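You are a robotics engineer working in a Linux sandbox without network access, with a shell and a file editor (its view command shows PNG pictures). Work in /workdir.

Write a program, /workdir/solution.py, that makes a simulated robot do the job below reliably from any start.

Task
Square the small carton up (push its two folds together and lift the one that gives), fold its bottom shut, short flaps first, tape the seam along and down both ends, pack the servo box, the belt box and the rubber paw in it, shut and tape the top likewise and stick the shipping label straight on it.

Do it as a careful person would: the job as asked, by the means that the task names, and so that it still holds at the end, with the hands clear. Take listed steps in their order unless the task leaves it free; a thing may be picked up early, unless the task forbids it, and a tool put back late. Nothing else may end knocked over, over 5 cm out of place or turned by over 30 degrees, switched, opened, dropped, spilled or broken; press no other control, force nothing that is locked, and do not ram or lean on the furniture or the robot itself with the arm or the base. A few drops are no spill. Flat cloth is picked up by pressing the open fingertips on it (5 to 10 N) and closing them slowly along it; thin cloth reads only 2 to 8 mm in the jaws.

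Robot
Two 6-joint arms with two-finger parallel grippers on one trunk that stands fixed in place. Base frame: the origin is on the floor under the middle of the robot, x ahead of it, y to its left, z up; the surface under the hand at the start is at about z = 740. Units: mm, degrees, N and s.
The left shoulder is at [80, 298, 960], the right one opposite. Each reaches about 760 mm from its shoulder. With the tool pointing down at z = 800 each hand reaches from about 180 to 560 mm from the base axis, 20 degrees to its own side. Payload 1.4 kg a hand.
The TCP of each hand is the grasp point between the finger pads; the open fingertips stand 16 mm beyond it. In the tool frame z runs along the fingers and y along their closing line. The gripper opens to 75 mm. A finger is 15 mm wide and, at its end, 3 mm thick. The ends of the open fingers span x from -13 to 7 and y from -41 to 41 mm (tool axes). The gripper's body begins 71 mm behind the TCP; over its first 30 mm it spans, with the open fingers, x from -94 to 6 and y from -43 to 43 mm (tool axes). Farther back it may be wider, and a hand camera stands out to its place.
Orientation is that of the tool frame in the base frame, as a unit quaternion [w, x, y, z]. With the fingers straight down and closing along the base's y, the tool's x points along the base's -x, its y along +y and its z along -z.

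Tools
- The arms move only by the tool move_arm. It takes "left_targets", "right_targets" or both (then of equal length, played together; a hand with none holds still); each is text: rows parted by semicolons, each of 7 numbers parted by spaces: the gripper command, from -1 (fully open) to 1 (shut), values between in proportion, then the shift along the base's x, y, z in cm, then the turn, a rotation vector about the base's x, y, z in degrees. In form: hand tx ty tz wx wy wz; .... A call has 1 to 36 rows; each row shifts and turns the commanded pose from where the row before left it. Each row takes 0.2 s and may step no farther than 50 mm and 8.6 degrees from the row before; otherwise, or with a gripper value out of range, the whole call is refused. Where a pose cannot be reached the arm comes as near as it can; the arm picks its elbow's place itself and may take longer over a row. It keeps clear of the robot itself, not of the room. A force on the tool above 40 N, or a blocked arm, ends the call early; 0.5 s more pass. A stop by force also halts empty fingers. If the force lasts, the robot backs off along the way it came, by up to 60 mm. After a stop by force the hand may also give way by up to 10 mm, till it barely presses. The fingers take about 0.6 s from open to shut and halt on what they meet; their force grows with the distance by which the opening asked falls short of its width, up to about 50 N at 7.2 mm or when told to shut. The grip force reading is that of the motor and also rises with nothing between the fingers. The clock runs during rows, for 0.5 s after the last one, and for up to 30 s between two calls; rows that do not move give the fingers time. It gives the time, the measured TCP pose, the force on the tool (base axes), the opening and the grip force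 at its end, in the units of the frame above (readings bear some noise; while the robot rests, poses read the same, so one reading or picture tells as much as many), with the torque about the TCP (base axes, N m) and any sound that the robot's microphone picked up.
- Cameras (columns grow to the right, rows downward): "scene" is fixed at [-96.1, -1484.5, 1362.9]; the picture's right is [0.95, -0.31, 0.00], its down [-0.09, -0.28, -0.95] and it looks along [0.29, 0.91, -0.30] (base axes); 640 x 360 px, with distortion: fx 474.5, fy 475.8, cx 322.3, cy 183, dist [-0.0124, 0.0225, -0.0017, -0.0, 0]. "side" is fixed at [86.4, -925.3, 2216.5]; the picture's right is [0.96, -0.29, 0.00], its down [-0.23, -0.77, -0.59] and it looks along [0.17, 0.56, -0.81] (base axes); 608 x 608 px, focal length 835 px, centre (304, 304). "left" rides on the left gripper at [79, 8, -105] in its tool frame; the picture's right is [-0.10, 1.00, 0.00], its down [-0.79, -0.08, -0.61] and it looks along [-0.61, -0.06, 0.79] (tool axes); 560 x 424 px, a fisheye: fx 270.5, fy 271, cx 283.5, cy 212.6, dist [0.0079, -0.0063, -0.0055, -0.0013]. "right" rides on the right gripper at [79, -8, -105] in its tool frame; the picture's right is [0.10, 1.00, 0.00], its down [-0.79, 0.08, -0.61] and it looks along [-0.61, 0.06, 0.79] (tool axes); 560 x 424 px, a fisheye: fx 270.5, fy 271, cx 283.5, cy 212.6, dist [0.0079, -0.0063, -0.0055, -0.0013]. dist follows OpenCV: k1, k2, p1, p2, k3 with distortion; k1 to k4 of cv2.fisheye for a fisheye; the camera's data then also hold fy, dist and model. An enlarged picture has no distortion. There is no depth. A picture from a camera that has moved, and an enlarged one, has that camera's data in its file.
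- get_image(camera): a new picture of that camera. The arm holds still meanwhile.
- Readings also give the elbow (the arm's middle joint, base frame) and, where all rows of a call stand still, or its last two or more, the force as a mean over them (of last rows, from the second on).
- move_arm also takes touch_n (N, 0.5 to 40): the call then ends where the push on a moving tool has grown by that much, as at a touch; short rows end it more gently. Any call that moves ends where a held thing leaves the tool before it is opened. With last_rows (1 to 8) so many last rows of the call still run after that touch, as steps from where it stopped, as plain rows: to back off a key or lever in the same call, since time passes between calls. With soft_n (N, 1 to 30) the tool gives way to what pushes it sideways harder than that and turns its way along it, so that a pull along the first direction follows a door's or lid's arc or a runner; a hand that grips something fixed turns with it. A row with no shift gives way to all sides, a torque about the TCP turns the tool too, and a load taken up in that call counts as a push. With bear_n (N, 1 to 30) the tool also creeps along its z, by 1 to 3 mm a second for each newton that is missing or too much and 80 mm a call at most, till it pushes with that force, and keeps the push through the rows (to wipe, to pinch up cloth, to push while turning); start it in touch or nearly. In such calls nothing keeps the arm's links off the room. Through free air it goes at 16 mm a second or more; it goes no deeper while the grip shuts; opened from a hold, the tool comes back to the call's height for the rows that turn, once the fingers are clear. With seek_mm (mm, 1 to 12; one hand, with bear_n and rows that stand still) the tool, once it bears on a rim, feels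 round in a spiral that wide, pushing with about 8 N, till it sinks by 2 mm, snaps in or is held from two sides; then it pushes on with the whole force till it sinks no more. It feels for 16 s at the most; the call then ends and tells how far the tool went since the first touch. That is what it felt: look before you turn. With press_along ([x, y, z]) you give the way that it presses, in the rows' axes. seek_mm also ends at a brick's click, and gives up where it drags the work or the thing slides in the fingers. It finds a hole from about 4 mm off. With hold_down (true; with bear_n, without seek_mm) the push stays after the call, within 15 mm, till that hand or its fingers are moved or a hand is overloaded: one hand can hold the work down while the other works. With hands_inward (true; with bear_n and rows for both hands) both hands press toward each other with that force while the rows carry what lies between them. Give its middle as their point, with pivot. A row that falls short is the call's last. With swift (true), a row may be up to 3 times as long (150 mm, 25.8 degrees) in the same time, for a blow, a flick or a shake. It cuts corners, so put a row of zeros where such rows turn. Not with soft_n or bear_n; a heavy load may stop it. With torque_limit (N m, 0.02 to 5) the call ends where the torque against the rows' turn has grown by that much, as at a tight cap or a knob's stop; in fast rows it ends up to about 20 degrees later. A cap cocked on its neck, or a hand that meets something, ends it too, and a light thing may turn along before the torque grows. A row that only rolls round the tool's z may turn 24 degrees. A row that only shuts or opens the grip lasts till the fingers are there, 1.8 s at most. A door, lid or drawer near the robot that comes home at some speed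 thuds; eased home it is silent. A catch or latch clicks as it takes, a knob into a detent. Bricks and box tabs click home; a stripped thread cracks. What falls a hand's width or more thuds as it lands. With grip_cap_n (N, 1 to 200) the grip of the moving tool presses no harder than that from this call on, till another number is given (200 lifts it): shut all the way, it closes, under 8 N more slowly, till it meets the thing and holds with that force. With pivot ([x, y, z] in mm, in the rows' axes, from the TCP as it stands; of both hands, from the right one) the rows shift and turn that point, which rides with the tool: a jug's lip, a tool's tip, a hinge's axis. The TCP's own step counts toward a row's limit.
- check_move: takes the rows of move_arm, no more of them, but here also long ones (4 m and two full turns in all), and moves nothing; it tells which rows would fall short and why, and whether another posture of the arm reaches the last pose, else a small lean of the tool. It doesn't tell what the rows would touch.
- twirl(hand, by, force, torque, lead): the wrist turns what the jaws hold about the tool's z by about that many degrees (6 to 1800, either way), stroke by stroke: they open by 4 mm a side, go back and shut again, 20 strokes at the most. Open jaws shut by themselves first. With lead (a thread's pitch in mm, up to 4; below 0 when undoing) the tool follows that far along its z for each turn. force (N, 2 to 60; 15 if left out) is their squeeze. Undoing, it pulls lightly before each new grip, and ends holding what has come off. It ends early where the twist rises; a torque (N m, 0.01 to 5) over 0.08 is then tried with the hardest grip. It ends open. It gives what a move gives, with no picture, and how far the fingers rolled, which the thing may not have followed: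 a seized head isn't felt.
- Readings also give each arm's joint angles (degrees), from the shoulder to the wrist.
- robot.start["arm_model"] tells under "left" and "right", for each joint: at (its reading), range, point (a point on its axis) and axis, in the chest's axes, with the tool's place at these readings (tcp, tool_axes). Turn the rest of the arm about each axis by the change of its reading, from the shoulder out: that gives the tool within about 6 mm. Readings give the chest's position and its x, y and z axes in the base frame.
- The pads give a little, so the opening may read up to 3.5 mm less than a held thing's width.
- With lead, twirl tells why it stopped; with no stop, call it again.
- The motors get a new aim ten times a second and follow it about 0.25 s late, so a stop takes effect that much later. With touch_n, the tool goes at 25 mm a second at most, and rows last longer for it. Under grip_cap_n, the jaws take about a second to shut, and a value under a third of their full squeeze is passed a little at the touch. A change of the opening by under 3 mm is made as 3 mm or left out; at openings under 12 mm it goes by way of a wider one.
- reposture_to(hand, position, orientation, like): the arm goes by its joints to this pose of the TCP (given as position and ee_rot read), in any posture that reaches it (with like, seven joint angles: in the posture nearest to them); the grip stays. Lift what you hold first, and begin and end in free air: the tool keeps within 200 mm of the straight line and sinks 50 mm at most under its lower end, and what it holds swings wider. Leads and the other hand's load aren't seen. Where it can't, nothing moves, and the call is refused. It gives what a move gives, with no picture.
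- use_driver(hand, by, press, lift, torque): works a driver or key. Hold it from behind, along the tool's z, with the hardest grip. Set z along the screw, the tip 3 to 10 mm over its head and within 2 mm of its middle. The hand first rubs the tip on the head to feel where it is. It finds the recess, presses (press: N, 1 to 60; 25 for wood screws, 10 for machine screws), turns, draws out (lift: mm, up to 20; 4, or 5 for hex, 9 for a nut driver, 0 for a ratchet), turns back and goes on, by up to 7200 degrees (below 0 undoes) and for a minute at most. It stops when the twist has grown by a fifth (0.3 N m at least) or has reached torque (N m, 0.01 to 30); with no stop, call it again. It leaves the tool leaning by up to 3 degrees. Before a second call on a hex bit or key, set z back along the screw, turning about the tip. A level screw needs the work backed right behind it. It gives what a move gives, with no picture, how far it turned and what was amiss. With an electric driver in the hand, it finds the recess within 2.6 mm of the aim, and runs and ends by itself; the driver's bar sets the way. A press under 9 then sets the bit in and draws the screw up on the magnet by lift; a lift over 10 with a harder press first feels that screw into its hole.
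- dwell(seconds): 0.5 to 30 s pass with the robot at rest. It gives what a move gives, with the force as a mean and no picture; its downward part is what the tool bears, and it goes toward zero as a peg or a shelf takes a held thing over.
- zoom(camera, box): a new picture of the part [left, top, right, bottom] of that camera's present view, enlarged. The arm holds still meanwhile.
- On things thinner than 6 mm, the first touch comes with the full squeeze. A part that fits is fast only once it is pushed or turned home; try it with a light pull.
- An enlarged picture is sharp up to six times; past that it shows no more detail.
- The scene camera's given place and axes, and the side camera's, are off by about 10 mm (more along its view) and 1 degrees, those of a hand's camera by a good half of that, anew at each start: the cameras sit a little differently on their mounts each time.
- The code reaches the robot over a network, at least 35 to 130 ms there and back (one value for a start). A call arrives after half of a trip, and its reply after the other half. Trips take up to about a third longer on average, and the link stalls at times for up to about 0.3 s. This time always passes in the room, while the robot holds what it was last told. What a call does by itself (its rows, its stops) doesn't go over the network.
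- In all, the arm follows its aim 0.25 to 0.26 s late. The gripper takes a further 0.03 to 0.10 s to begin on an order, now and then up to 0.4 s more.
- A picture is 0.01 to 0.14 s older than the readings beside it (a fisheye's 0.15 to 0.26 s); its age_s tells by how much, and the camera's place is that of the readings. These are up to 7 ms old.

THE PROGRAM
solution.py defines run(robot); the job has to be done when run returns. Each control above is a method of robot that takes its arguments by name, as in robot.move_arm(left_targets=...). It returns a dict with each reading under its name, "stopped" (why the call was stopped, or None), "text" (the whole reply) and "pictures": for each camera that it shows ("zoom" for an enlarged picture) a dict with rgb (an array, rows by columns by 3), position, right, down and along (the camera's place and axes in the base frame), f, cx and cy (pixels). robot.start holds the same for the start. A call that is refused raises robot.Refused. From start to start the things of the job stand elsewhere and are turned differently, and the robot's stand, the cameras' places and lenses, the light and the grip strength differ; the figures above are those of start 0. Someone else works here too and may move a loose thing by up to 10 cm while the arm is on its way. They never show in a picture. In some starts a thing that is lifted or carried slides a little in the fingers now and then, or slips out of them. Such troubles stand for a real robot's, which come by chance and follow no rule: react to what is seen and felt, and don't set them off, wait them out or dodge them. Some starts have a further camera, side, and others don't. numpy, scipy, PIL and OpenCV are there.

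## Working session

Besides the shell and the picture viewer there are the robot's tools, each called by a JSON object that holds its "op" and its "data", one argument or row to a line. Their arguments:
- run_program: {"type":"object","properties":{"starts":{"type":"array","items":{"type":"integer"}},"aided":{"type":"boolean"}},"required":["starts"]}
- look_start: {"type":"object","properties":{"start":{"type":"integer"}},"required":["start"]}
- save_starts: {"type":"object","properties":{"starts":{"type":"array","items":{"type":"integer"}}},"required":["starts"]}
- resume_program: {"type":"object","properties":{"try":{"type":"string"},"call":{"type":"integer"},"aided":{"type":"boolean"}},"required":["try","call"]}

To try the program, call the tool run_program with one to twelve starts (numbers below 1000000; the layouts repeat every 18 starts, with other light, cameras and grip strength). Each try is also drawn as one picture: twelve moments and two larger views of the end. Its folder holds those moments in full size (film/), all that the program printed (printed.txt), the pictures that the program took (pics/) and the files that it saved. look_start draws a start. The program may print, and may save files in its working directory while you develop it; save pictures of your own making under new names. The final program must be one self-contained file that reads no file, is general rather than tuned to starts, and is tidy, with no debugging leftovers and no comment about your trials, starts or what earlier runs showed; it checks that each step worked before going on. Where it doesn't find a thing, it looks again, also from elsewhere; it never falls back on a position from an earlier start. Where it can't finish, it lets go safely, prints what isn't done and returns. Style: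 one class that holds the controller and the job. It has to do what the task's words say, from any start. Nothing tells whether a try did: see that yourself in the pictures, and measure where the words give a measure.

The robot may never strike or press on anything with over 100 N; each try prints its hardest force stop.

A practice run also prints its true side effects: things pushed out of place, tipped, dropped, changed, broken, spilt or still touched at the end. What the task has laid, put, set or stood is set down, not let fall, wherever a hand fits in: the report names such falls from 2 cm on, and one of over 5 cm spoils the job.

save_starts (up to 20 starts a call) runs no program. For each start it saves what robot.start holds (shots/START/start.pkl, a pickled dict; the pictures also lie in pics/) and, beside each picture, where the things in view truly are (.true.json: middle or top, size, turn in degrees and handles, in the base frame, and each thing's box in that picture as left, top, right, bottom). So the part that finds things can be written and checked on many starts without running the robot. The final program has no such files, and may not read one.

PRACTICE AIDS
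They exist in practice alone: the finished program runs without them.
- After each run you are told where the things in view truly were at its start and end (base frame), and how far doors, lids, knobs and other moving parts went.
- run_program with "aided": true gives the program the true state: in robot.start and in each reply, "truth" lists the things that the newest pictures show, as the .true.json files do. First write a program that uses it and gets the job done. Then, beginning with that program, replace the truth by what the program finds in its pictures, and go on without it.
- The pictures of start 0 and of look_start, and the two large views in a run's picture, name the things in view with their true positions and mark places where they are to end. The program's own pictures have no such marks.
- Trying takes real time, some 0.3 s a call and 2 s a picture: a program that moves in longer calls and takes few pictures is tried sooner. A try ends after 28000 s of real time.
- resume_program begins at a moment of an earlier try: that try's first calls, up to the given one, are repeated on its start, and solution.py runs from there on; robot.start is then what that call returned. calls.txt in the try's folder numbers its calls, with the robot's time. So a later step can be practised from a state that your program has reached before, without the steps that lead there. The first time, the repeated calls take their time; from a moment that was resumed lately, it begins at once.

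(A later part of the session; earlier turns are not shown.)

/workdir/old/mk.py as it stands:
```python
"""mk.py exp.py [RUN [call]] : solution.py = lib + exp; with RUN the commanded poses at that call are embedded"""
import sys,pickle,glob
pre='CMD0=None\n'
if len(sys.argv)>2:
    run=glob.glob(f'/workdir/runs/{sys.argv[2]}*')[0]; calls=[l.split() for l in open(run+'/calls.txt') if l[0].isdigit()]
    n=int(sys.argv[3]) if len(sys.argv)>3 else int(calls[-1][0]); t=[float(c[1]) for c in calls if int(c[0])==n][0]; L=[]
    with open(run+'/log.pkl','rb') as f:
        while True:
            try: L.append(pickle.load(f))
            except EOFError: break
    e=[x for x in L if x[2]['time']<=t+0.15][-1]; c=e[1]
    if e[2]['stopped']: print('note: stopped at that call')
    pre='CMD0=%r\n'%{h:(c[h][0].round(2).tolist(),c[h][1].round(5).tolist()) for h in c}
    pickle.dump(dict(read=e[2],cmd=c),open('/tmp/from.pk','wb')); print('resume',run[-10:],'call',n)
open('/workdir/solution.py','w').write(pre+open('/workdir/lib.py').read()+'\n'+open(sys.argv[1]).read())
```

View /workdir/v/a.png

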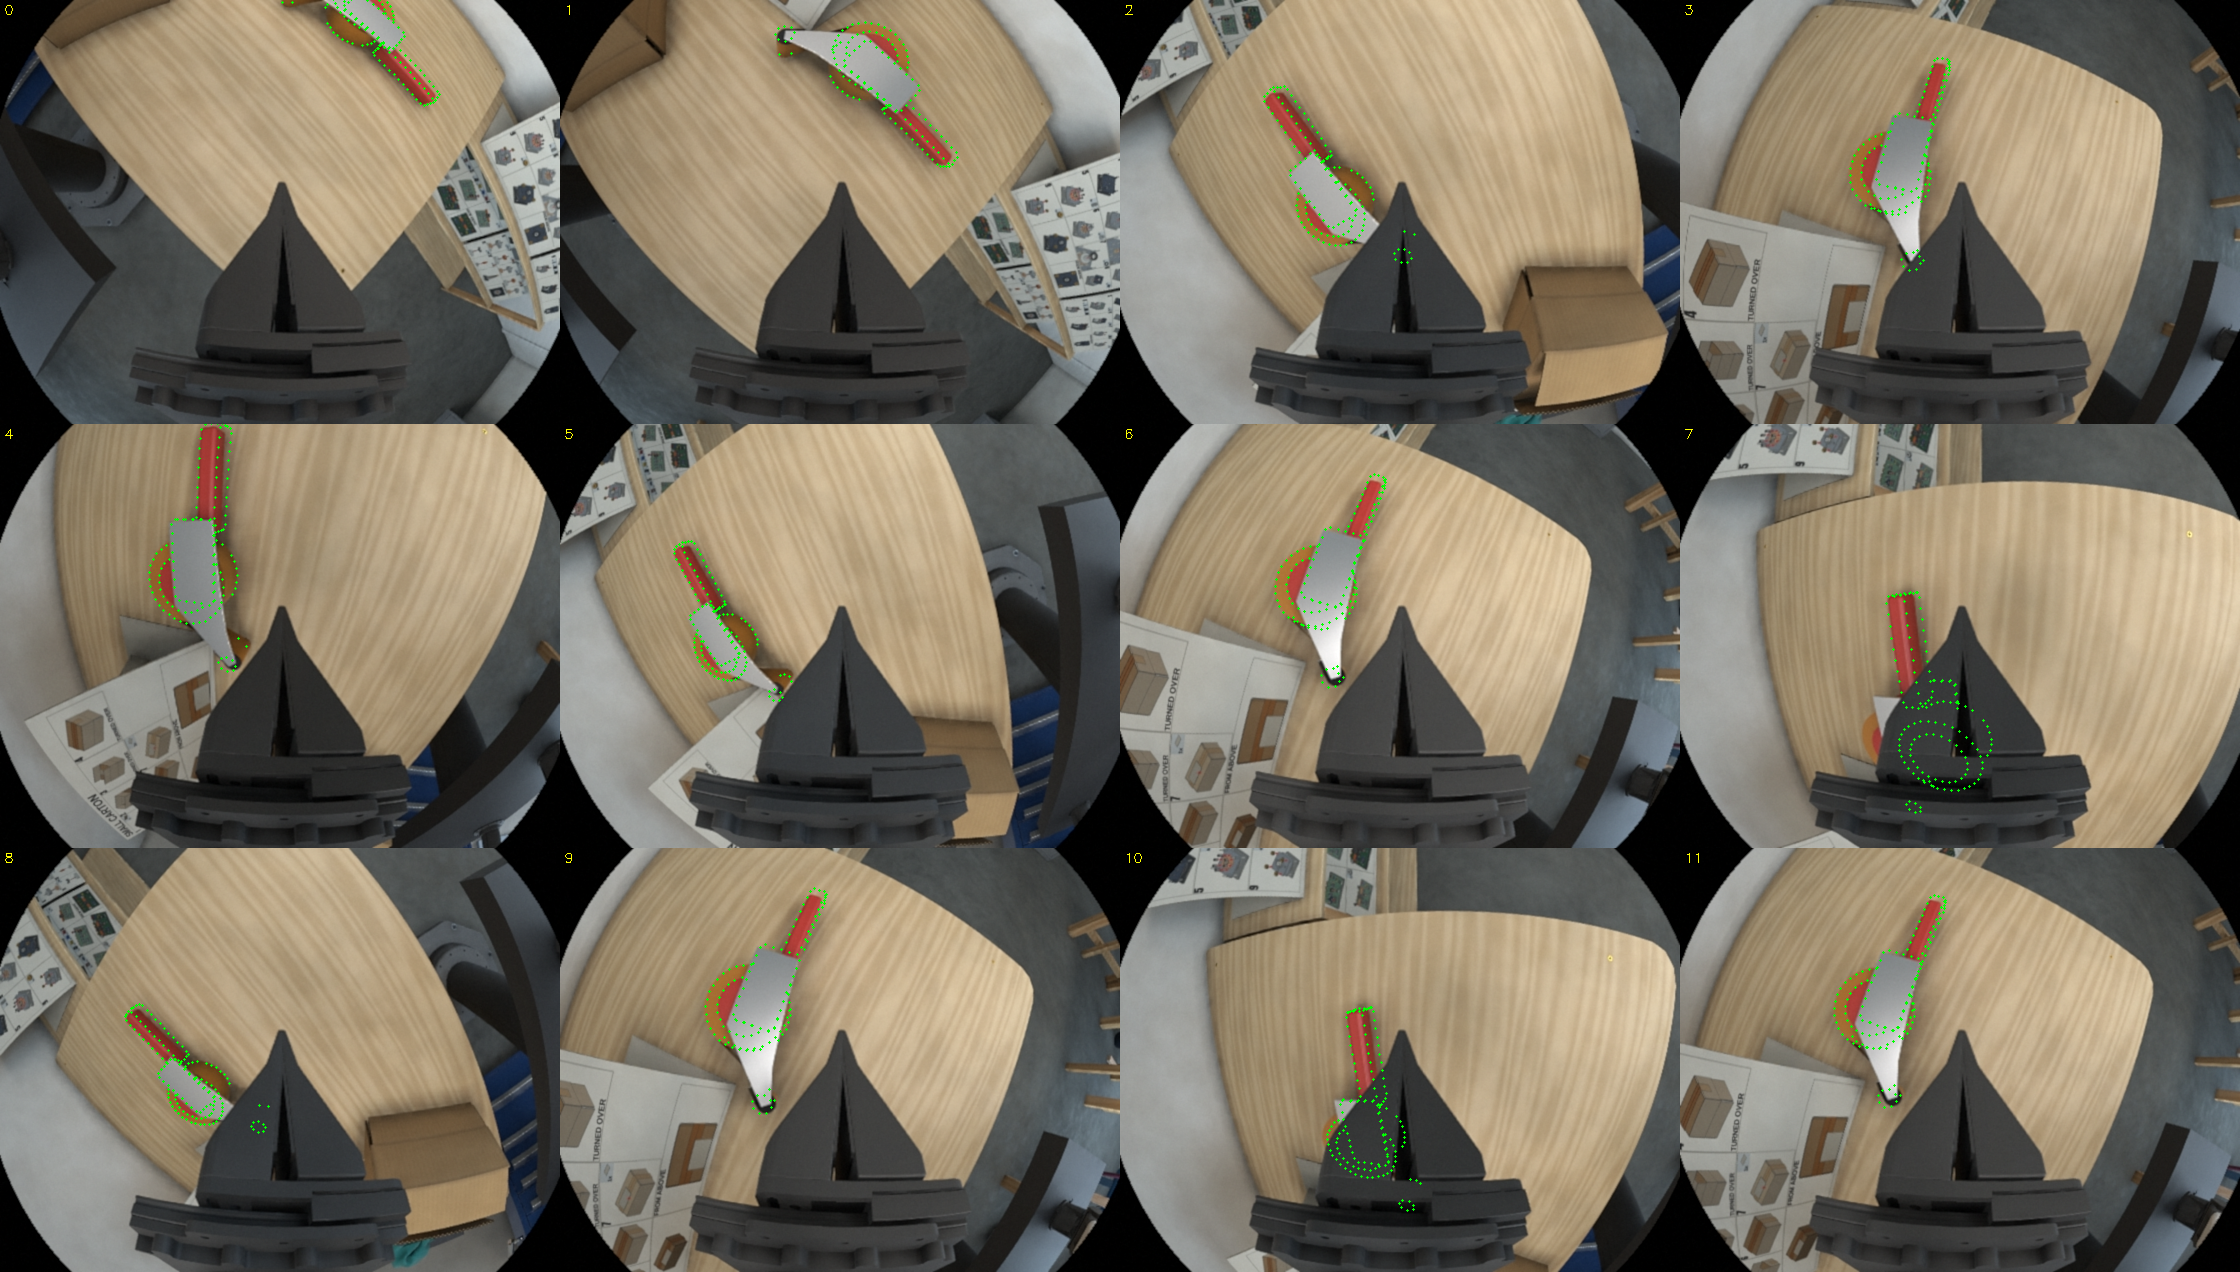

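```bash
cd /workdir && ls && wc -l src/*.py && cat mk.py && cat sub.py
```

```text
c.py
dev.py
devx.py
dry.py
dryx.py
e.py
e1.py
e2.py
e3.py
e4.py
e5.py
e6.py
e7.py
e8.py
e9.py
g1.py
g2.py
g3.py
g4.py
g5.py
g6.py
geo.py
lib.py
m.sh
mk.py
mont.py
n.sh
off.py
old
pics
runs
s.py
shots
solution.py
src
start0
sub.py
sub_a.py
t1.py
t10.py
t11.py
t12.py
t13.py
t14.py
t15.py
t16.py
t17.py
t18.py
t19.py
t2.py
t20.py
t21.py
t22.py
t23.py
t24.py
t25.py
t26.py
t27.py
t28.py
t29.py
t3.py
t30.py
t31.py
t32.py
t33.py
t34.py
t4.py
t40.py
t41.py
t42.py
t43.py
t44.py
t45.py
t46.py
t47.py
t48.py
t49.py
t5.py
t50.py
t51.py
t52.py
t53.py
t54.py
t6.py
t7.py
t8.py
t9.py
top.py
txt.py
v
x1.py
x2.py
x3.py
x4.py
x5.py
x6.py
    86 src/a_head.py
   299 src/b_math.py
   330 src/c_shapes.py
   310 src/d_arm.py
   261 src/e_see.py
   825 src/f_job.py
  2111 total
"""mk.py [final] [to=N] [from=RUN:STEP] [x=extra.py] [key=value] : builds solution.py"""
import sys,glob,base64,zlib,pickle,os
src=''.join(open(f).read() for f in sorted(glob.glob('/workdir/src/*.py')))
if 'final' not in sys.argv:
    O=dict(a.split('=',1) for a in sys.argv[1:] if '=' in a); O={k:int(v) if v.isdigit() else v for k,v in O.items()}
    if 'from' in O:
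        r,k=O['from'].split(':'); run=glob.glob(f'/workdir/runs/{r}*')[0]; b=open(f'{run}/state_{k}.pk','rb').read(); O['state']=base64.b64encode(zlib.compress(b)).decode()
        print('resume',os.path.basename(run),'call',pickle.loads(b)['_n'],'t',pickle.loads(b)['reading']['time'])
    src+=f'\n\nOPT = {O!r}\n'+open('/workdir/dev.py').read()+open('/workdir/devx.py').read()+(open('/workdir/'+O['x']).read() if 'x' in O else '')
    src+='''
def run(robot):
    d = Dev(robot)
    try: d.work()
    finally: d.index = getattr(d, 'end', 0); d.save('end'); note('end call', d.robot.n, 't', d.reading['time'], 'cpu', round(time.process_time()))
'''
open('/workdir/solution.py','w').write(src); compile(src,'solution.py','exec')
def sub(f,a,b,n=1):
    f='/workdir/'+('src/' if f[1]=='_' else '')+f; s=open(f).read(); assert s.count(a)>=1,(f,a); assert n==0 or s.count(a)==1,('many',f,a); open(f,'w').write(s.replace(a,b))
def between(f,a,b,new):
    f='/workdir/'+('src/' if f[1]=='_' else '')+f; s=open(f).read(); i=s.index(a); j=s.index(b,i+1) if b else len(s); open(f,'w').write(s[:i]+new+s[j:])
```

```bash
cd /workdir && cat src/a_head.py src/b_math.py
```

```text
"""Make up, pack, tape and label a small carton with a two-armed robot.

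The arms are soft and read their poses some millimetres wrong. So the job begins with a survey, in which
the hand cameras calibrate the arms and map the table. From then on each step looks, acts and looks again.
Units are mm, degrees and N, and places are given in the base frame unless they say otherwise.
"""
import re
from collections import namedtuple
from types import SimpleNamespace

import cv2
import numpy as np
from scipy.linalg import block_diag
from scipy.spatial.distance import cdist
from scipy.spatial.transform import Rotation

X, Y, Z = np.eye(3)
ZERO = np.zeros(3)
TABLE = 740.0

# The robot
HANDS = ('left', 'right')
SIDE = {'left': -1, 'right': 1}
OTHER = {'left': 'right', 'right': 'left'}
SHOULDER = {'left': np.array([60.0, 300, 960]), 'right': np.array([60.0, -300, 960])}
SHOULDER_LINK, UPPER_ARM, FOREARM, WRIST_LINK, ELBOW_BEND = 20.0, 264.0, 252.25, 74.0, 13.76
WRIST_TO_TCP = np.array([44.0, 0, 166.3])
JOINT_RANGE = np.array([[-148, 173], [-88, 118], [ELBOW_BEND + 19, 175], [-88, 88], [2, 178], [-118, 118]])
STIFFNESS = np.array([80, 80, 80, 11.5, 11.5, 11.5])    # N m per radian at the motors
PLAY = np.array([0, 0.04, 0.12, 0.35, 1.0, 0])          # degrees per N m that the motors do not read
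HOME = np.array([-10, 12, 95, 68, 90, -10])
OPEN, SHUT = 75.0, 0.0
TIP = np.array([0, 0, 16.0])
CAMERA = np.array([79.0, 0, -105])
GAZE = np.array([-0.3, 0, 0.954])                       # the line of sight that the fingers leave free
SURVEY_JOINTS = np.array([[0, 19, 106, 49, 131, -84], [27, 15, 119, 1, 99, -86], [24, 42, 60, 77, 78, -93],
                          [31, 40, 89, 76, 144, -101], [62, 14, 131, 62, 143, 3], [51, 31, 78, 72, 93, 103],
                          [19, 26, 93, 52, 53, 77], [-6, 16, 107, 56, 49, 78], [-31, 10, 140, -15, 43, 101]])

MAP_STEP = 5.0
MAP_X, MAP_Y = np.arange(150, 800, MAP_STEP), np.arange(-780, 500, MAP_STEP)

# The carton: inner size, the heights of its walls (the short ones are lower), its flaps and the tape's width
LENGTH, WIDTH, CARD, FLAP, TAPE = 220.0, 150.0, 3.5, 76.0, 48.0
HINGES = np.array([44.0, 44, 48, 48])    # from the middle of the walls at -x, +x, -y and +y
CREASE_MOMENTS = (300.0, 300, 420, 420)    # N mm
SHORT, LONG = (0, 1), (3, 2)    # the flaps that the left and the right hand fold

# The tape gun as it lies on its side, with x from its handle to its roller
HUB = np.array([37.0, 11, 29])
HANDLE = np.array([-90.0, -15, 29])
ROLLER = np.array([143.0, -45, 29])
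GUN_CENTRE, GUN_WEIGHT = np.array([15.0, -5, 26]), 5.0
HOIST = np.array([430.0, -430, 55, 0])    # where it is lifted and lowered, well inside the table's edges: x, y, yaw and roll
TURNOVER = np.array([465.0, -440, 165, 180])    # where it is turned over if it has fallen on its wrong side

# The things to pack lie on a board about as thick as the carton's floor, and the label on a feeder
BOARD, FEEDER = TABLE + 8, TABLE + 75
LABEL_Y = -28.0    # where the label goes, from the seam

SURE = 0.16    # the least score at which a fit of the carton's edges is believed

# The carton's heading while its short flaps are folded, while it is shut and taped, and while it is packed
WORK_YAW, TAPE_YAW, PACK_YAW = -39.0, -31.0, -132.0

Pose = namedtuple('Pose', 'p R')
Box = namedtuple('Box', 'p R half')
# The tool's point `tip` is to be at p and to exert force and moment there; along `gives` it goes where the work lets it.
Aim = namedtuple('Aim', 'p R tip force moment gives', defaults=(TIP, ZERO, ZERO, ZERO))

# The carton's middle and heading, the angle between its walls, the fold of the flaps at the end that is worked on,
# whether it lies on a long wall, whether its other end is shut, and whether the end that is worked on is taped.
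Carton = namedtuple('Carton', 'x y yaw wall flaps lying shut taped', defaults=(False,))
# A thing's parts for many guesses at once: their middles, their half axes as columns, and which of them are round.
Solids = namedtuple('Solids', 'centres halves round')

# A small thing: the measure of its colour and the levels of that to try, its size, and its corners for a size.
Thing = namedtuple('Thing', 'name measure levels size corners')
# Where a thing was seen: the frame of its underside, and its size as it lies.
Sight = namedtuple('Sight', 'p R size')
# Where a thing goes in the carton, how far from its middle it is gripped, and how the tool leans along and across it.
Berth = namedtuple('Berth', 'p offset lean tilt')

TRUNK = [Box(np.array([60.0, 0, 821]), np.eye(3), np.array([100, 400, 36])),
         Box(np.array([-30.0, 0, 1000]), np.eye(3), np.array([40, 60, 300]))]


# ---------------------------------------------------------------------------------------------------- geometry

def vec(*values):
    return np.array(values, float)


def stack(*parts):
    """Join arrays of like or broadcastable shape along a new last axis."""
    return np.stack(np.broadcast_arrays(*parts), -1).astype(float)


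def norm(v):
    return np.linalg.norm(v, axis=-1)


def unit(v):
    return v / (norm(v)[..., None] + 1e-12)


def dot(a, b):
    return (a * b).sum(-1)


def sind(angle):
    return np.sin(np.radians(angle))


def cosd(angle):
    return np.cos(np.radians(angle))


def atand(y, x):
    return np.degrees(np.arctan2(y, x))


def wrap(angle, period=360):
    return (angle + period / 2) % period - period / 2


def heading(angle):
    return stack(cosd(angle), sind(angle), 0)


def mix(a, b, angle):
    """The direction that lies `angle` from a toward b, which is square to it."""
    return cosd(angle)[..., None] * a + sind(angle)[..., None] * b


def spin(axis, angle):
    return turned(np.outer(angle, unit(axis))).reshape(np.shape(angle) + (3, 3))


def turned(rotation_vector):
    return Rotation.from_rotvec(rotation_vector, degrees=True).as_matrix()


def rotvec(R):
    return Rotation.from_matrix(R).as_rotvec(degrees=True)


def axes(z, x):
    """The orientation with this z axis whose x axis is nearest to x."""
    z = unit(z)
    x = unit(x - z * dot(x, z)[..., None])
    return stack(x, np.cross(z, x), z)


def jaw_axes(z, closing, camera_side):
    """The tool orientation with its fingers along z, closing along that line, the camera toward that side."""
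    x = np.cross(closing, z)
    return axes(z, x if x @ camera_side > 0 else -x)


def on_table(x, y, yaw):
    return Pose(vec(x, y, TABLE), spin(Z, yaw))


def at(frame, x, y, z):
    return frame.p + stack(x, y, z) @ frame.R.T


def way(frame, x, y, z):
    return frame.R @ vec(x, y, z)


def local(frame, points):
    return (points - frame.p) @ frame.R


def yaw_of(frame):
    return atand(frame.R[1, 0], frame.R[0, 0])


def grid(*ranges):
    """All combinations of the given values, one in each row."""
    return stack(*np.meshgrid(*ranges, indexing='ij')).reshape(-1, len(ranges))


def distinct(rows, scale):
    """The rows whose first numbers differ by more than the scale from those of all rows that were kept before."""
    kept = []
    for row in rows:
        if all(norm((row - other)[:len(scale)] / scale) > 1 for other in kept):
            kept.append(row)
    return kept


def box_gap(box, centres, radii):
    """How far the nearest of some spheres is from a box."""
    beyond = np.abs(local(box, centres)) - box.half
    return (norm(np.maximum(beyond, 0)) + np.minimum(beyond.max(-1), 0) - radii).min(-1)


# -------------------------------------------------------------------------------------------------- kinematics

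def forward(hand, q):
    """The tool's pose and each joint's place and axis at the joint angles q, for one posture or many."""
    side = SIDE[hand]
    turn, shoulder, elbow, pitch, swing, roll = np.moveaxis(np.asarray(q, float), -1, 0)
    out, across = heading(side * turn), heading(side * turn + 90)
    first = SHOULDER[hand] + 0 * out
    second = first + SHOULDER_LINK * out
    third = second + UPPER_ARM * mix(Z, out, shoulder)
    fourth = third + FOREARM * mix(Z, out, shoulder + elbow - ELBOW_BEND)
    last_link = mix(Z, out, shoulder + elbow + pitch)
    wrist = fourth + WRIST_LINK * last_link
    hinge = np.cross(across, last_link)
    z = mix(last_link, across, side * (90 - swing))
    x = mix(hinge, np.cross(z, hinge), side * roll)
    R = stack(x, np.cross(z, x), z)
    places = np.stack([first, second, third, fourth, wrist, wrist], -2)
    directions = np.stack([side * Z + 0 * out, across, across, across, side * hinge, side * z], -2)
    return Pose(wrist + R @ WRIST_TO_TCP, R), places, directions


def inverse(hand, pose):
    """The joint angles for one tool pose or many, and the degrees that are left to the nearest limit."""
    side = SIDE[hand]
    x, z = pose.R[..., 0], pose.R[..., 2]
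    wrist = pose.p - pose.R @ WRIST_TO_TCP - SHOULDER[hand]
    turn = atand(wrist[..., 1], wrist[..., 0])
    out, across = heading(turn), heading(turn + 90)
    slope = atand(dot(z, out), z[..., 2]) % 360
    last_link = mix(Z, out, slope)
    span = wrist - WRIST_LINK * last_link - SHOULDER_LINK * out
    cosine = (dot(span, span) - UPPER_ARM ** 2 - FOREARM ** 2) / (2 * UPPER_ARM * FOREARM)
    bend = np.degrees(np.arccos(np.clip(cosine, -1, 1)))
    shoulder = atand(dot(span, out), span[..., 2]) - atand(FOREARM * sind(bend), UPPER_ARM + FOREARM * cosd(bend))
    hinge = np.cross(across, last_link)
    q = stack(side * turn, shoulder, bend + ELBOW_BEND, slope - shoulder - bend - ELBOW_BEND,
              90 - side * atand(dot(z, across), dot(z, last_link)), side * atand(dot(np.cross(hinge, x), z), dot(hinge, x)))
    margin = np.minimum(q - JOINT_RANGE[:, 0], JOINT_RANGE[:, 1] - q).min(-1)
    return q, margin - 500 * np.maximum(cosine - 1, 0)


def margin_of(hand, aim):
    return inverse(hand, Pose(aim.p - aim.R @ aim.tip, aim.R))[1]


def shifted(hand, pose, change):
    """The pose that results when the joints turn by change(tool pose, joint places, joint axes)."""
    q = inverse(hand, pose)[0]
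    before, places, directions = forward(hand, q)
    after = forward(hand, q + change(before, places, directions))[0]
    return Pose(pose.p + after.p - before.p, after.R @ before.R.T @ pose.R)


def droop(tool, places, directions):
    """The degrees by which each joint gives under the arm's own weight, unseen by its motor."""
    centres = [places[1:3].mean(0), places[2:4].mean(0), places[3], places[4], at(tool, -44, 0, -100)]
    moments = np.cross(np.array(centres) - places[:, None], -9.81e-3 * Z)
    return PLAY * dot(np.triu(np.tile([1.0, 1.0, 0.4, 0.35, 0.8], (6, 1)), -1), dot(moments, directions[:, None]))


def loaded(hand, pose, point, force, moment):
    """The pose to command so that the soft arm, standing at `pose`, exerts a force at `point` and a moment."""
    def wind_up(_, places, directions):
        return np.degrees(dot(directions, np.cross(point - places, force) / 1000 + moment) / STIFFNESS)
    return shifted(hand, pose, wind_up)


def rows_text(opening, rows):
    """Rows of shifts in mm and turns in degrees, as the robot takes them."""
    return '; '.join(' '.join(f'{value:.4f}' for value in (1 - 2 * opening / OPEN, *row[:3] / 10, *row[3:]))
                     for row in rows)


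def arm_spheres(hand, q, opening, load=()):
    """Centres and radii of spheres that cover an arm, its hand and the load's spheres (in tool axes)."""
    tool, places, directions = forward(hand, q)
    fingers = [(x, side * (opening / 2 + y), z, r) for side in (-1, 1) for x, y, z, r in
               ((1, 2, 10, 7), (-3, 4, -5, 11), (-7, 8, -25, 16), (-8, 14, -50, 17), (-38, 10, -50, 17), (-66, 10, -64, 14))]
    body = [(x, y, -84, 22) for x in (-74, -44, -14) for y in (-30, 0, 30)]
    rest = [(-44, 0, -122, 34), (15, 0, -112, 12), (48, 0, -112, 12), (84, -8 * SIDE[hand], -112, 19)]
    held = np.array(fingers + body + rest + list(load), float)
    centres = [tool.p[..., None, :] + held[:, :3] @ np.swapaxes(tool.R, -1, -2)]
    for joint, count in ((1, 6), (2, 7), (3, 3)):
        share = np.linspace(0, 1, count)[:, None]
        centres.append((1 - share) * places[..., [joint], :] + share * places[..., [joint + 1], :])
    centres.append(places[..., [4], :] - 45 * SIDE[hand] * directions[..., [4], :])
    return np.concatenate(centres, -2), np.r_[held[:, 3], np.full(17, 38.0)]


# ----------------------------------------------------------------------------------------------------- cameras

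def distort(lens, angle):
    k, square = lens.dist, angle * angle
    return 1 + square * (k[0] + square * (k[1] + square * (k[2] + square * k[3])))


def pixels(lens, points):
    """Where a fisheye lens shows points that are given in its own axes."""
    radius = np.hypot(points[..., 0], points[..., 1]) + 1e-9
    angle = np.arctan2(radius, points[..., 2])
    return points[..., :2] * (angle * distort(lens, angle) / radius)[..., None] * lens.focal + lens.centre


def bearings(lens, uv):
    """The directions, in the camera's own axes, in which pixels look."""
    flat = (uv - lens.centre) / lens.focal
    angle = radius = norm(flat) + 1e-9
    for _ in range(6):
        angle = radius / distort(lens, angle)
    return stack(*np.moveaxis(flat, -1, 0) * np.sin(angle) / radius, np.cos(angle))


def project(view, points):
    return pixels(view, local(view, points))


def on_level(view, uv, height):
    """The points at the given height that pixels show."""
    rays = bearings(view, uv) @ view.R.T
    return view.p + rays * ((height - view.p[2]) / rays[..., 2:])


def sample(image, uv):
    """An image's values at any array of pixel places; zero outside it."""
    flat = uv.reshape(-1, 2).astype(np.float32)
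    padded = np.pad(flat, ((0, -len(flat) % 512), (0, 0))).reshape(-1, 512, 2)
    values = cv2.remap(image, padded, None, cv2.INTER_LINEAR)
    return values.reshape(-1, *image.shape[2:])[:len(flat)].reshape(uv.shape[:-1] + image.shape[2:])


def feature_tracks(views):
    """Lists of (view number, pixel) that show one and the same feature."""
    sift = cv2.SIFT_create(2000, contrastThreshold=0.012)
    found = []
    for view in views:
        keys, looks = sift.detectAndCompute(cv2.cvtColor(view.rgb, cv2.COLOR_RGB2GRAY), view.clear)
        uv = np.array([key.pt for key in keys]) - 0.25
        found.append((uv, np.sqrt(looks / looks.sum(1, keepdims=True)), bearings(view, uv)))
    parent = {}

    def root(item):
        while parent.setdefault(item, item) != item:
            item = parent[item]
        return item

    for i, (_, looks_i, rays_i) in enumerate(found):
        for j, (_, looks_j, rays_j) in enumerate(found[:i]):
            likeness = looks_i @ looks_j.T
            planes = np.cross(unit(views[i].p - views[j].p), rays_i @ views[i].R.T)
            likeness[np.abs(planes @ views[j].R @ rays_j.T) > 0.15] = 0
            a, b = np.arange(len(likeness)), likeness.argmax(1)
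            best, mutual = likeness[a, b], likeness.argmax(0)[b] == a
            likeness[a, b] = 0
            keep = mutual & (1 - best < 0.6 * (1 - likeness.max(1)))
            a, b = a[keep], b[keep]
            if len(a) < 12:
                continue
            agree = cv2.findEssentialMat(rays_i[a, :2] / rays_i[a, 2:], rays_j[b, :2] / rays_j[b, 2:], np.eye(3),
                                         cv2.RANSAC, 0.999, 1 / views[i].focal[0])[1]
            if agree is not None and agree.sum() >= 12:
                for m, n in zip(a[agree.ravel() > 0], b[agree.ravel() > 0]):
                    parent[root((i, m))] = root((j, n))
    tracks = {}
    for item in list(parent):
        tracks.setdefault(root(item), []).append(item)
    return [[(i, found[i][0][k]) for i, k in track] for track in tracks.values()
            if len({i for i, _ in track}) == len(track)]


def sum_by(index, values, count):
    total = np.zeros((count,) + values.shape[1:])
    np.add.at(total, index, values)
    return total


def triangulate(eyes, rays, point_of, count):
    """The points where bundles of rays meet, and which of them lie sensibly in front of their cameras."""
    square = np.eye(3) - rays[:, :, None] * rays[:, None, :]
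    points = np.linalg.solve(sum_by(point_of, square, count) + 1e-9 * np.eye(3),
                             sum_by(point_of, square @ eyes[..., None], count))[..., 0]
    seen = points[point_of] - eyes
    wrong = (dot(unit(seen), rays) < 0.95) | (norm(seen) < 120) | (norm(seen) > 4000)
    return points, np.bincount(point_of, wrong, count) == 0
```

```bash
cd /workdir && cat src/d_arm.py
```

```text
class Packer:
    """The controller of both arms, what it sees, and the job."""

    def __init__(self, robot):
        self.robot = robot
        self.reading = robot.start
        self.random = np.random.default_rng(0)
        self.errors = {hand: np.zeros(12) for hand in HANDS}    # of six joint readings, camera place and camera turn
        self.mount = {}    # each hand camera's pose on its tool, as told
        self.wood = {}    # the table's tint in each hand camera
        self.order = {hand: self.read_pose(hand) for hand in HANDS}    # the commanded poses, in the robot's own terms
        self.lag = {hand: np.zeros(6) for hand in HANDS}    # what has to be added to an aim for the hand to get there
        self.opening = {hand: OPEN for hand in HANDS}
        self.load = {hand: () for hand in HANDS}    # spheres that cover what a hand holds
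        self.busy = {hand: False for hand in HANDS}    # whether a hand presses on something or holds it
        self.heard = ''
        self.floor = TABLE + 130    # free travel stays above this height
        self.edge_room = self.free_room = None    # maps of the distance to the table's edge and to the things on it
        self.leaflet = self.gun = None
        self.carton = self.last_seen = None    # the carton as it should now be, and as it was last seen
        self.sealed = False    # whether the end that is worked on was seen to be fully taped
        self.bench = self.dock = None    # where the carton is folded and taped, and where it is packed
        self.park = self.gun_home = None    # where the gun lies ready, and where it belongs
        self.held = {}    # the width of what a hand carries, and how to lay that down should the job break off
        self.slant = 0    # how far the fingers that hold the label point aside of its length
        self.to_pack = [SERVO, BELT, PAW]
        self.sights = {}    # where the small things were last seen

    # ------------------------------------------------------------------------------------------------ the arms

    def read_pose(self, hand):
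        w, x, y, z = self.reading[f'{hand}_ee_rot']
        return Pose(vec(*self.reading[f'{hand}_position']), Rotation.from_quat([x, y, z, w]).as_matrix())

    def width(self, hand):
        return self.reading[f'{hand}_width']

    def true_pose(self, hand, read):
        return shifted(hand, read, lambda *arm: self.errors[hand][:6] + droop(*arm))

    def as_read(self, hand, true):
        return shifted(hand, true, lambda *arm: -self.errors[hand][:6] - droop(*arm))

    def pose(self, hand):
        return self.true_pose(hand, self.read_pose(hand))

    def joints(self, hand):
        return inverse(hand, self.order[hand])[0]

    def command(self, hand, aim):
        """The pose to order for an aim, and whether it is turned as asked.

        Where the arm falls short, the tool leans outward, or else the joints stop at their ends.
        """
        def order(lean):
            R = spin(np.cross(aim.p - SHOULDER[hand], Z), lean) @ turned(self.lag[hand][3:]) @ aim.R
            pose = Pose(aim.p + self.lag[hand][:3] - R @ aim.tip, R)
            return pose if inverse(hand, pose)[1] < -12 else self.as_read(hand, loaded(hand, pose, aim.p, aim.force, aim.moment))
        for lean in range(0, 41, 2):
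            pose = order(lean)
            if inverse(hand, pose)[1] > 2:
                return pose, lean == 0
        q, margin = inverse(hand, order(0))
        if margin < -10:
            raise RuntimeError(f'the {hand} hand cannot reach {aim.p.round()}')
        return forward(hand, np.clip(q, *(JOINT_RANGE + (3, -3)).T))[0], False

    def play(self, paths, step=35, swing=7, rest=0, **options):
        """Move hands together through lists of commanded poses, in rows of at most `step` mm and `swing` degrees."""
        rows = []
        for leg in zip(*[zip([self.order[hand], *path], path) for hand, path in paths.items()]):
            moves = np.array([np.r_[end.p - start.p, rotvec(end.R @ start.R.T)] for start, end in leg])
            count = 1 + int(max(norm(moves[:, :3]).max() / step, norm(moves[:, 3:]).max() / swing))
            rows += [moves / count] * count
        rows += [np.zeros((len(paths), 6))] * rest
        self.heard = ''
        for first in range(0, len(rows), 36):
            self.run_rows(list(paths), np.array(rows[first:first + 36]), options)

    def run_rows(self, hands, rows, options):
        """Make one call with rows of shifts and turns for each hand, and keep track of the commanded poses."""
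        targets = {f'{hand}_targets': rows_text(self.opening[hand], rows[:, i]) for i, hand in enumerate(hands)}
        self.reading = self.robot.move_arm(**targets, **options)
        self.heard += str(self.reading.get('heard') or '')
        trouble = self.reading['stopped']
        short = re.search(r'(left|right) hand out of reach.*?row (\d+).*?by ([\d.]+) mm and ([\d.]+)', self.reading['text'])
        if short and not trouble:
            trouble, rows = short[0], rows[:int(short[2])]
            last = rows[-1, hands.index(short[1])]
            rows[-1] *= max(1 - (float(short[3]) + 5 * float(short[4])) / (norm(last[:3]) + 5 * norm(last[3:]) + 1e-6), 0)
        for row in rows:
            for hand, move in zip(hands, row):
                self.order[hand] = Pose(self.order[hand].p + move[:3], turned(move[3:]) @ self.order[hand].R)
        if self.reading['stopped']:
            self.order = {hand: self.read_pose(hand) for hand in HANDS}
        for hand, (width, _) in list(self.held.items()):
            if self.width(hand) < width - 8 or f'({hand} hand): the held thing left' in str(trouble):
                self.carries(hand, ())
                trouble = f'the {hand} hand has lost what it held'
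        if trouble:
            raise RuntimeError(f'a move ended early: {trouble}')

    def carries(self, hand, spheres, put_back=None):
        """Note the spheres that cover what a hand now holds, if anything, and how to lay it down."""
        self.load[hand] = spheres
        self.held.pop(hand, None)
        if put_back:
            self.held[hand] = self.width(hand), put_back

    def drive(self, step=12, swing=5, gain=0.5, turn_gain=0.0, **aims):
        """Move hands in straight lines to an aim or through a list of aims, and learn how far they lag behind."""
        aims = {hand: aim if isinstance(aim, list) else [aim] for hand, aim in aims.items()}
        commands = {hand: [self.command(hand, aim) for aim in path] for hand, path in aims.items()}
        self.play({hand: [pose for pose, _ in path] for hand, path in commands.items()}, step, swing)
        misses = {}
        for hand, path in aims.items():
            aim, pose, as_asked = path[-1], self.pose(hand), commands[hand][-1][1]
            self.busy[hand] = aim.force.any() or len(self.load[hand]) > 0
            misses[hand] = aim.p - at(pose, *aim.tip)
            self.lag[hand] = self.lag[hand] + np.r_[gain * (misses[hand] - aim.gives * (misses[hand] @ aim.gives)),
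                                                    turn_gain * as_asked * rotvec(aim.R @ pose.R.T)]
            self.lag[hand] = np.clip(self.lag[hand], -vec(25, 25, 25, 8, 8, 8), vec(25, 25, 25, 8, 8, 8))
        return misses

    def settle(self, within=2.0, step=15, turn_gain=0.0, **aims):
        """Drive to aims in free air, and again until the hands are there."""
        for _ in range(4):
            if max(map(norm, self.drive(step, gain=0.8, turn_gain=turn_gain, **aims).values())) < within:
                return

    def lower(self, hand, aims):
        """Bring open fingers down round a thing in short steps, and give up if they land on it."""
        for aim in aims:
            if self.drive(10, **{hand: aim})[hand][2] < -5 and self.reading[f'{hand}_wrist_force'][2] > 5:
                raise RuntimeError(f'the {hand} hand comes down on something')

    def grip(self, hand, opening, **options):
        self.opening[hand] = opening
        self.play({hand: [self.order[hand]]}, **options)
        return self.width(hand)

    def wait(self, seconds):
        self.reading = self.robot.dwell(seconds=seconds)

    def room(self, hand, q):
        """How much room postures have, beyond a margin, to the table's things, the robot, the leaflet and the carton."""
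        centres, radii = self.spheres(hand, q)
        other, other_radii = self.spheres(OTHER[hand], inverse(OTHER[hand], self.read_pose(OTHER[hand]))[0])
        apart = (cdist(centres.reshape(-1, 3), other) - other_radii).min(-1).reshape(centres.shape[:-1])
        from_base = norm(centres[..., :-17, :2] - SHOULDER[hand][:2]) - radii[:-17]
        boxes = TRUNK + [box for box in (self.leaflet, self.carton and carton_box(self.carton)) if box]
        return stack((centres[..., 2] - radii).min(-1) - self.floor, (apart - radii).min(-1) - 45, from_base.min(-1) - 90,
                     *[box_gap(box, centres, radii) - 25 for box in boxes])

    def spheres(self, hand, q):
        return arm_spheres(hand, q + self.errors[hand][:6], self.opening[hand], self.load[hand])

    def route(self, hand, goal):
        """Joint angles along a short free way to the posture `goal`, or None. Near its ends it may have less room."""
        start = self.joints(hand)
        lever = vec(6, 6, 5, 3, 3, 2)
        noise = self.random.normal(size=(400, 2, 6)) * np.linspace(0.3, 1.6, 400)[:, None, None] * (12, 12, 14, 18, 14, 14)
        vias = np.array([0.8 * start + 0.2 * goal, 0.2 * start + 0.8 * goal]) + noise - vec(0, 8, 3, -6, 0, 0)
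        vias[::3] = (start + goal) / 2 + 1.5 * noise[::3, :1] - vec(0, 10, 3, -6, 0, 0)
        ways = [np.vstack([start, via, goal]) for via in np.clip(vias, JOINT_RANGE[:, 0] + 6, JOINT_RANGE[:, 1] - 6)]
        ways.sort(key=lambda corners: norm(np.diff(corners, axis=0) * lever).sum())
        for corners in [np.array([start, goal])] + ways:
            marks = np.r_[0, np.cumsum(norm(np.diff(corners, axis=0) * lever) + 1e-6)]
            gone = np.linspace(0, marks[-1], int(marks[-1] / 20) + 2)
            q = stack(*[np.interp(gone, marks, angles) for angles in corners.T])
            room = self.room(hand, q)
            least = np.minimum(room[0] + 0.1 * gone[:, None], room[-1] + 0.1 * gone[::-1, None])
            if (room > np.minimum(least, 0) - 3).all() and np.allclose(inverse(hand, forward(hand, q)[0])[0], q):
                return q
        return None

    def travel(self, **goals):
        """Bring hands through free air, one after the other, to aims or to joint angles. An idle hand makes way."""
        idle = {hand for hand in HANDS if not self.busy[hand]}
        for hand, goal in goals.items():
            idle.discard(hand)
            self.lag[hand] = np.zeros(6)
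            q = inverse(hand, self.command(hand, goal)[0])[0] if isinstance(goal, Aim) else goal
            may_yield = idle and q is not HOME
            path = None if may_yield and self.room(hand, q)[1] < 0 else self.route(hand, q)
            if path is None and may_yield:
                self.travel(**{OTHER[hand]: HOME})
                path = self.route(hand, q)
            if path is None:
                raise RuntimeError(f'the {hand} hand finds no free way')
            self.follow(hand, path)

    def follow(self, hand, path):
        self.lag[hand] = np.zeros(6)
        self.play({hand: [Pose(p, R) for p, R in zip(*forward(hand, path[1:])[0])]}, rest=2)

    # --------------------------------------------------------------------------------------------- the cameras

    def camera_pose(self, view):
        tool, errors, mount = self.true_pose(view.hand, view.tool), self.errors[view.hand], self.mount[view.hand]
        return Pose(at(tool, *mount.p + errors[6:9]), tool.R @ turned(errors[9:]) @ mount.R)

    def picture(self, hand, show_load=False):
        """A view from a hand's camera, with the mask of the pixels that the robot does not cover."""
        shot = self.robot.get_image(camera=hand)['pictures'][hand]
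        tool = self.read_pose(hand)
        self.mount.setdefault(hand, Pose(local(tool, shot['position']), tool.R.T @ axes(shot['along'], shot['right'])))
        view = SimpleNamespace(hand=hand, rgb=shot['rgb'], tint=tint_of(shot['rgb']), tool=tool, edges={},
                               dist=shot['dist'], focal=vec(shot['f'], shot['fy']), centre=vec(shot['cx'], shot['cy']))
        view.p, view.R = self.camera_pose(view)
        view.clear = cv2.circle(np.zeros(view.rgb.shape[:2], np.uint8), view.centre.astype(int), 272, 255, -1)
        for arm in HANDS:
            centres, radii = arm_spheres(arm, inverse(arm, self.pose(arm))[0], self.width(arm),
                                         () if show_load else self.load[arm])
            for centre, radius in zip(local(view, centres), radii):
                if centre[2] > 0.3 * norm(centre) > 0.4 * radius:
                    cv2.circle(view.clear, pixels(view, centre).astype(int),
                               int(view.focal[0] * np.arcsin(radius / norm(centre))) + 8, 0, -1)
        return view

    def face(self, hand, target, bearing, elevation=55, distance=380):
        """Turn a hand's camera on a point from about the given bearing, elevation and distance, as the arm can manage."""
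        if self.pose(hand).p[2] > self.floor:
            self.opening[hand] = SHUT
        stray = self.random.normal(size=(3000, 3)) * np.linspace(0.3, 2, 3000)[:, None]
        eyes = target + (distance + 30 * stray[:, :1]) * mix(heading(bearing + 15 * stray[:, 1]), Z,
                                                            np.minimum(elevation + 8 * stray[:, 2], 88))
        R = axes(target - eyes, heading(self.random.uniform(0, 360, 3000))) @ axes(GAZE, X).T
        q, margin = inverse(hand, Pose(eyes - R @ CAMERA, R))
        cost = dot(stray, stray) + norm(q - self.joints(hand)) / 40
        for batch in np.array_split(np.argsort(np.where(margin > 8, cost, np.inf))[:1500], 10):
            goals = q[batch][(margin[batch] > 8) & (self.room(hand, q[batch]).min(-1) > 5)]
            for path in (self.route(hand, goal) for goal in goals[:2]):
                if path is not None:
                    return self.follow(hand, path)
        raise RuntimeError(f'the {hand} camera finds no place to look from')

    def look(self, hand, *where):
        self.face(hand, *where)
        return self.picture(hand)

    def calibrate(self, views):
        """Adjust views, features and the arms' errors until they agree. Returns the well-placed features."""
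        tracks = feature_tracks(views)
        count, size = len(tracks), 6 * len(views)
        view_of, uv = map(np.array, zip(*[sight for track in tracks for sight in track]))
        point_of = np.repeat(np.arange(count), [len(track) for track in tracks])
        rays = np.array([bearings(views[i], pixel) for i, pixel in zip(view_of, uv)])
        lens = views[0]
        for turn, scale in enumerate([15] * 3 + [6] * 3 + [2.5] * 3 + [1] * 9):
            eyes, R = np.array([view.p for view in views])[view_of], np.array([view.R for view in views])[view_of]
            if turn in (0, 3, 6, 9):
                points, good = triangulate(eyes, (R @ rays[..., None])[..., 0], point_of, count)
            seen = points[point_of] - eyes
            inside = (seen[:, None] @ R)[:, 0]
            error = pixels(lens, inside) - pixels(lens, rays)
            by_point = stack(*[pixels(lens, inside + 1e-3 * e) - pixels(lens, inside) for e in (X, Y, Z)]) \
                @ R.transpose(0, 2, 1) * 1e3
            by_view = np.concatenate([-by_point, np.cross(by_point, seen[:, None])], -1)
            weight = (good[point_of] / (1 + dot(error, error) / scale ** 2) / max(0.4, scale / 3) ** 2)[:, None, None]
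            point_t, view_t = weight * by_point.transpose(0, 2, 1), weight * by_view.transpose(0, 2, 1)
            firmness = sum_by(point_of, point_t @ by_point, count) * (1 + 1e-4 * np.eye(3)) + 1e-7 * np.eye(3)
            point_pull = sum_by(point_of, point_t @ error[..., None], count)[..., 0]
            if turn == 12:
                bare = cv2.erode(np.float32(norm(self.table_tints(views)[..., 1:]) < 0.06), np.ones((3, 3)))
                sure = good & (np.linalg.inv(firmness)[:, 2, 2] < 6) & (on_map(bare, points) > 0.5)
                sure &= np.abs(points[:, 2] - TABLE) < 25
                on_top = sure & (np.abs(points[:, 2] - np.median(points[sure, 2])) < 6)
            if turn >= 12:
                firmness[on_top, 2, 2] += 0.25
                point_pull[on_top, 2] += 0.25 * (points[on_top, 2] - TABLE)
            spread = np.linalg.inv(firmness)
            link = np.zeros((count, len(views), 6, 3))
            link[point_of, view_of] = view_t @ by_point
            link = link.reshape(count, size, 3)
            matrix, pull = self.arm_terms(views)
            matrix[:size, :size] += block_diag(*sum_by(view_of, view_t @ by_view, len(views))) \
                - np.tensordot(link @ spread, link, ((0, 2), (0, 2)))
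            pull[:size] += sum_by(view_of, view_t @ error[..., None], len(views)).ravel() \
                - (link @ spread @ point_pull[..., None]).sum(0)[:, 0]
            change = -np.linalg.solve(matrix, pull)
            points = points - (spread @ (point_pull + change[:size] @ link)[..., None])[..., 0]
            for view, step in zip(views, change[:size].reshape(-1, 6)):
                view.p, view.R = view.p + step[:3], turned(np.degrees(step[3:])) @ view.R
            for hand, step in zip(HANDS, change[size:].reshape(2, 12)):
                self.errors[hand] = self.errors[hand] + step
        if (np.bincount(view_of, good[point_of] & (norm(error) < 1), len(views)) > 20).mean() < 0.6:
            raise RuntimeError('the survey shows too little to calibrate the arms')
        return points[good & (np.trace(spread, axis1=1, axis2=2) < 9)]

    def arm_terms(self, views):
        """Normal equations that tie each view to its arm, and keep the arms' errors small."""
        size = 6 * len(views)
        prior = np.tile(np.repeat([1.5, 1.5, 5, 0.35], 3) ** -2.0, 2)
        slack = np.repeat([0.6, np.radians(0.09)], 3) ** -2.0
        matrix = np.diag(np.r_[np.zeros(size), prior])
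        pull = np.r_[np.zeros(size), prior * np.concatenate([self.errors[hand] for hand in HANDS])]
        for i, view in enumerate(views):
            expected = self.camera_pose(view)
            tool, places, directions = forward(view.hand, inverse(view.hand, view.tool)[0])
            by_joints = np.radians(np.vstack([np.cross(directions, expected.p - places).T, directions.T]))
            slope = np.zeros((6, size + 24))
            slope[:, 6 * i:6 * i + 6] = np.eye(6)
            first = size + 12 * HANDS.index(view.hand)
            slope[:, first:first + 12] = -np.hstack([by_joints, block_diag(tool.R, np.radians(tool.R))])
            matrix += slope.T * slack @ slope
            pull += slope.T * slack @ np.r_[view.p - expected.p, np.radians(rotvec(view.R @ expected.R.T))]
        return matrix, pull
```

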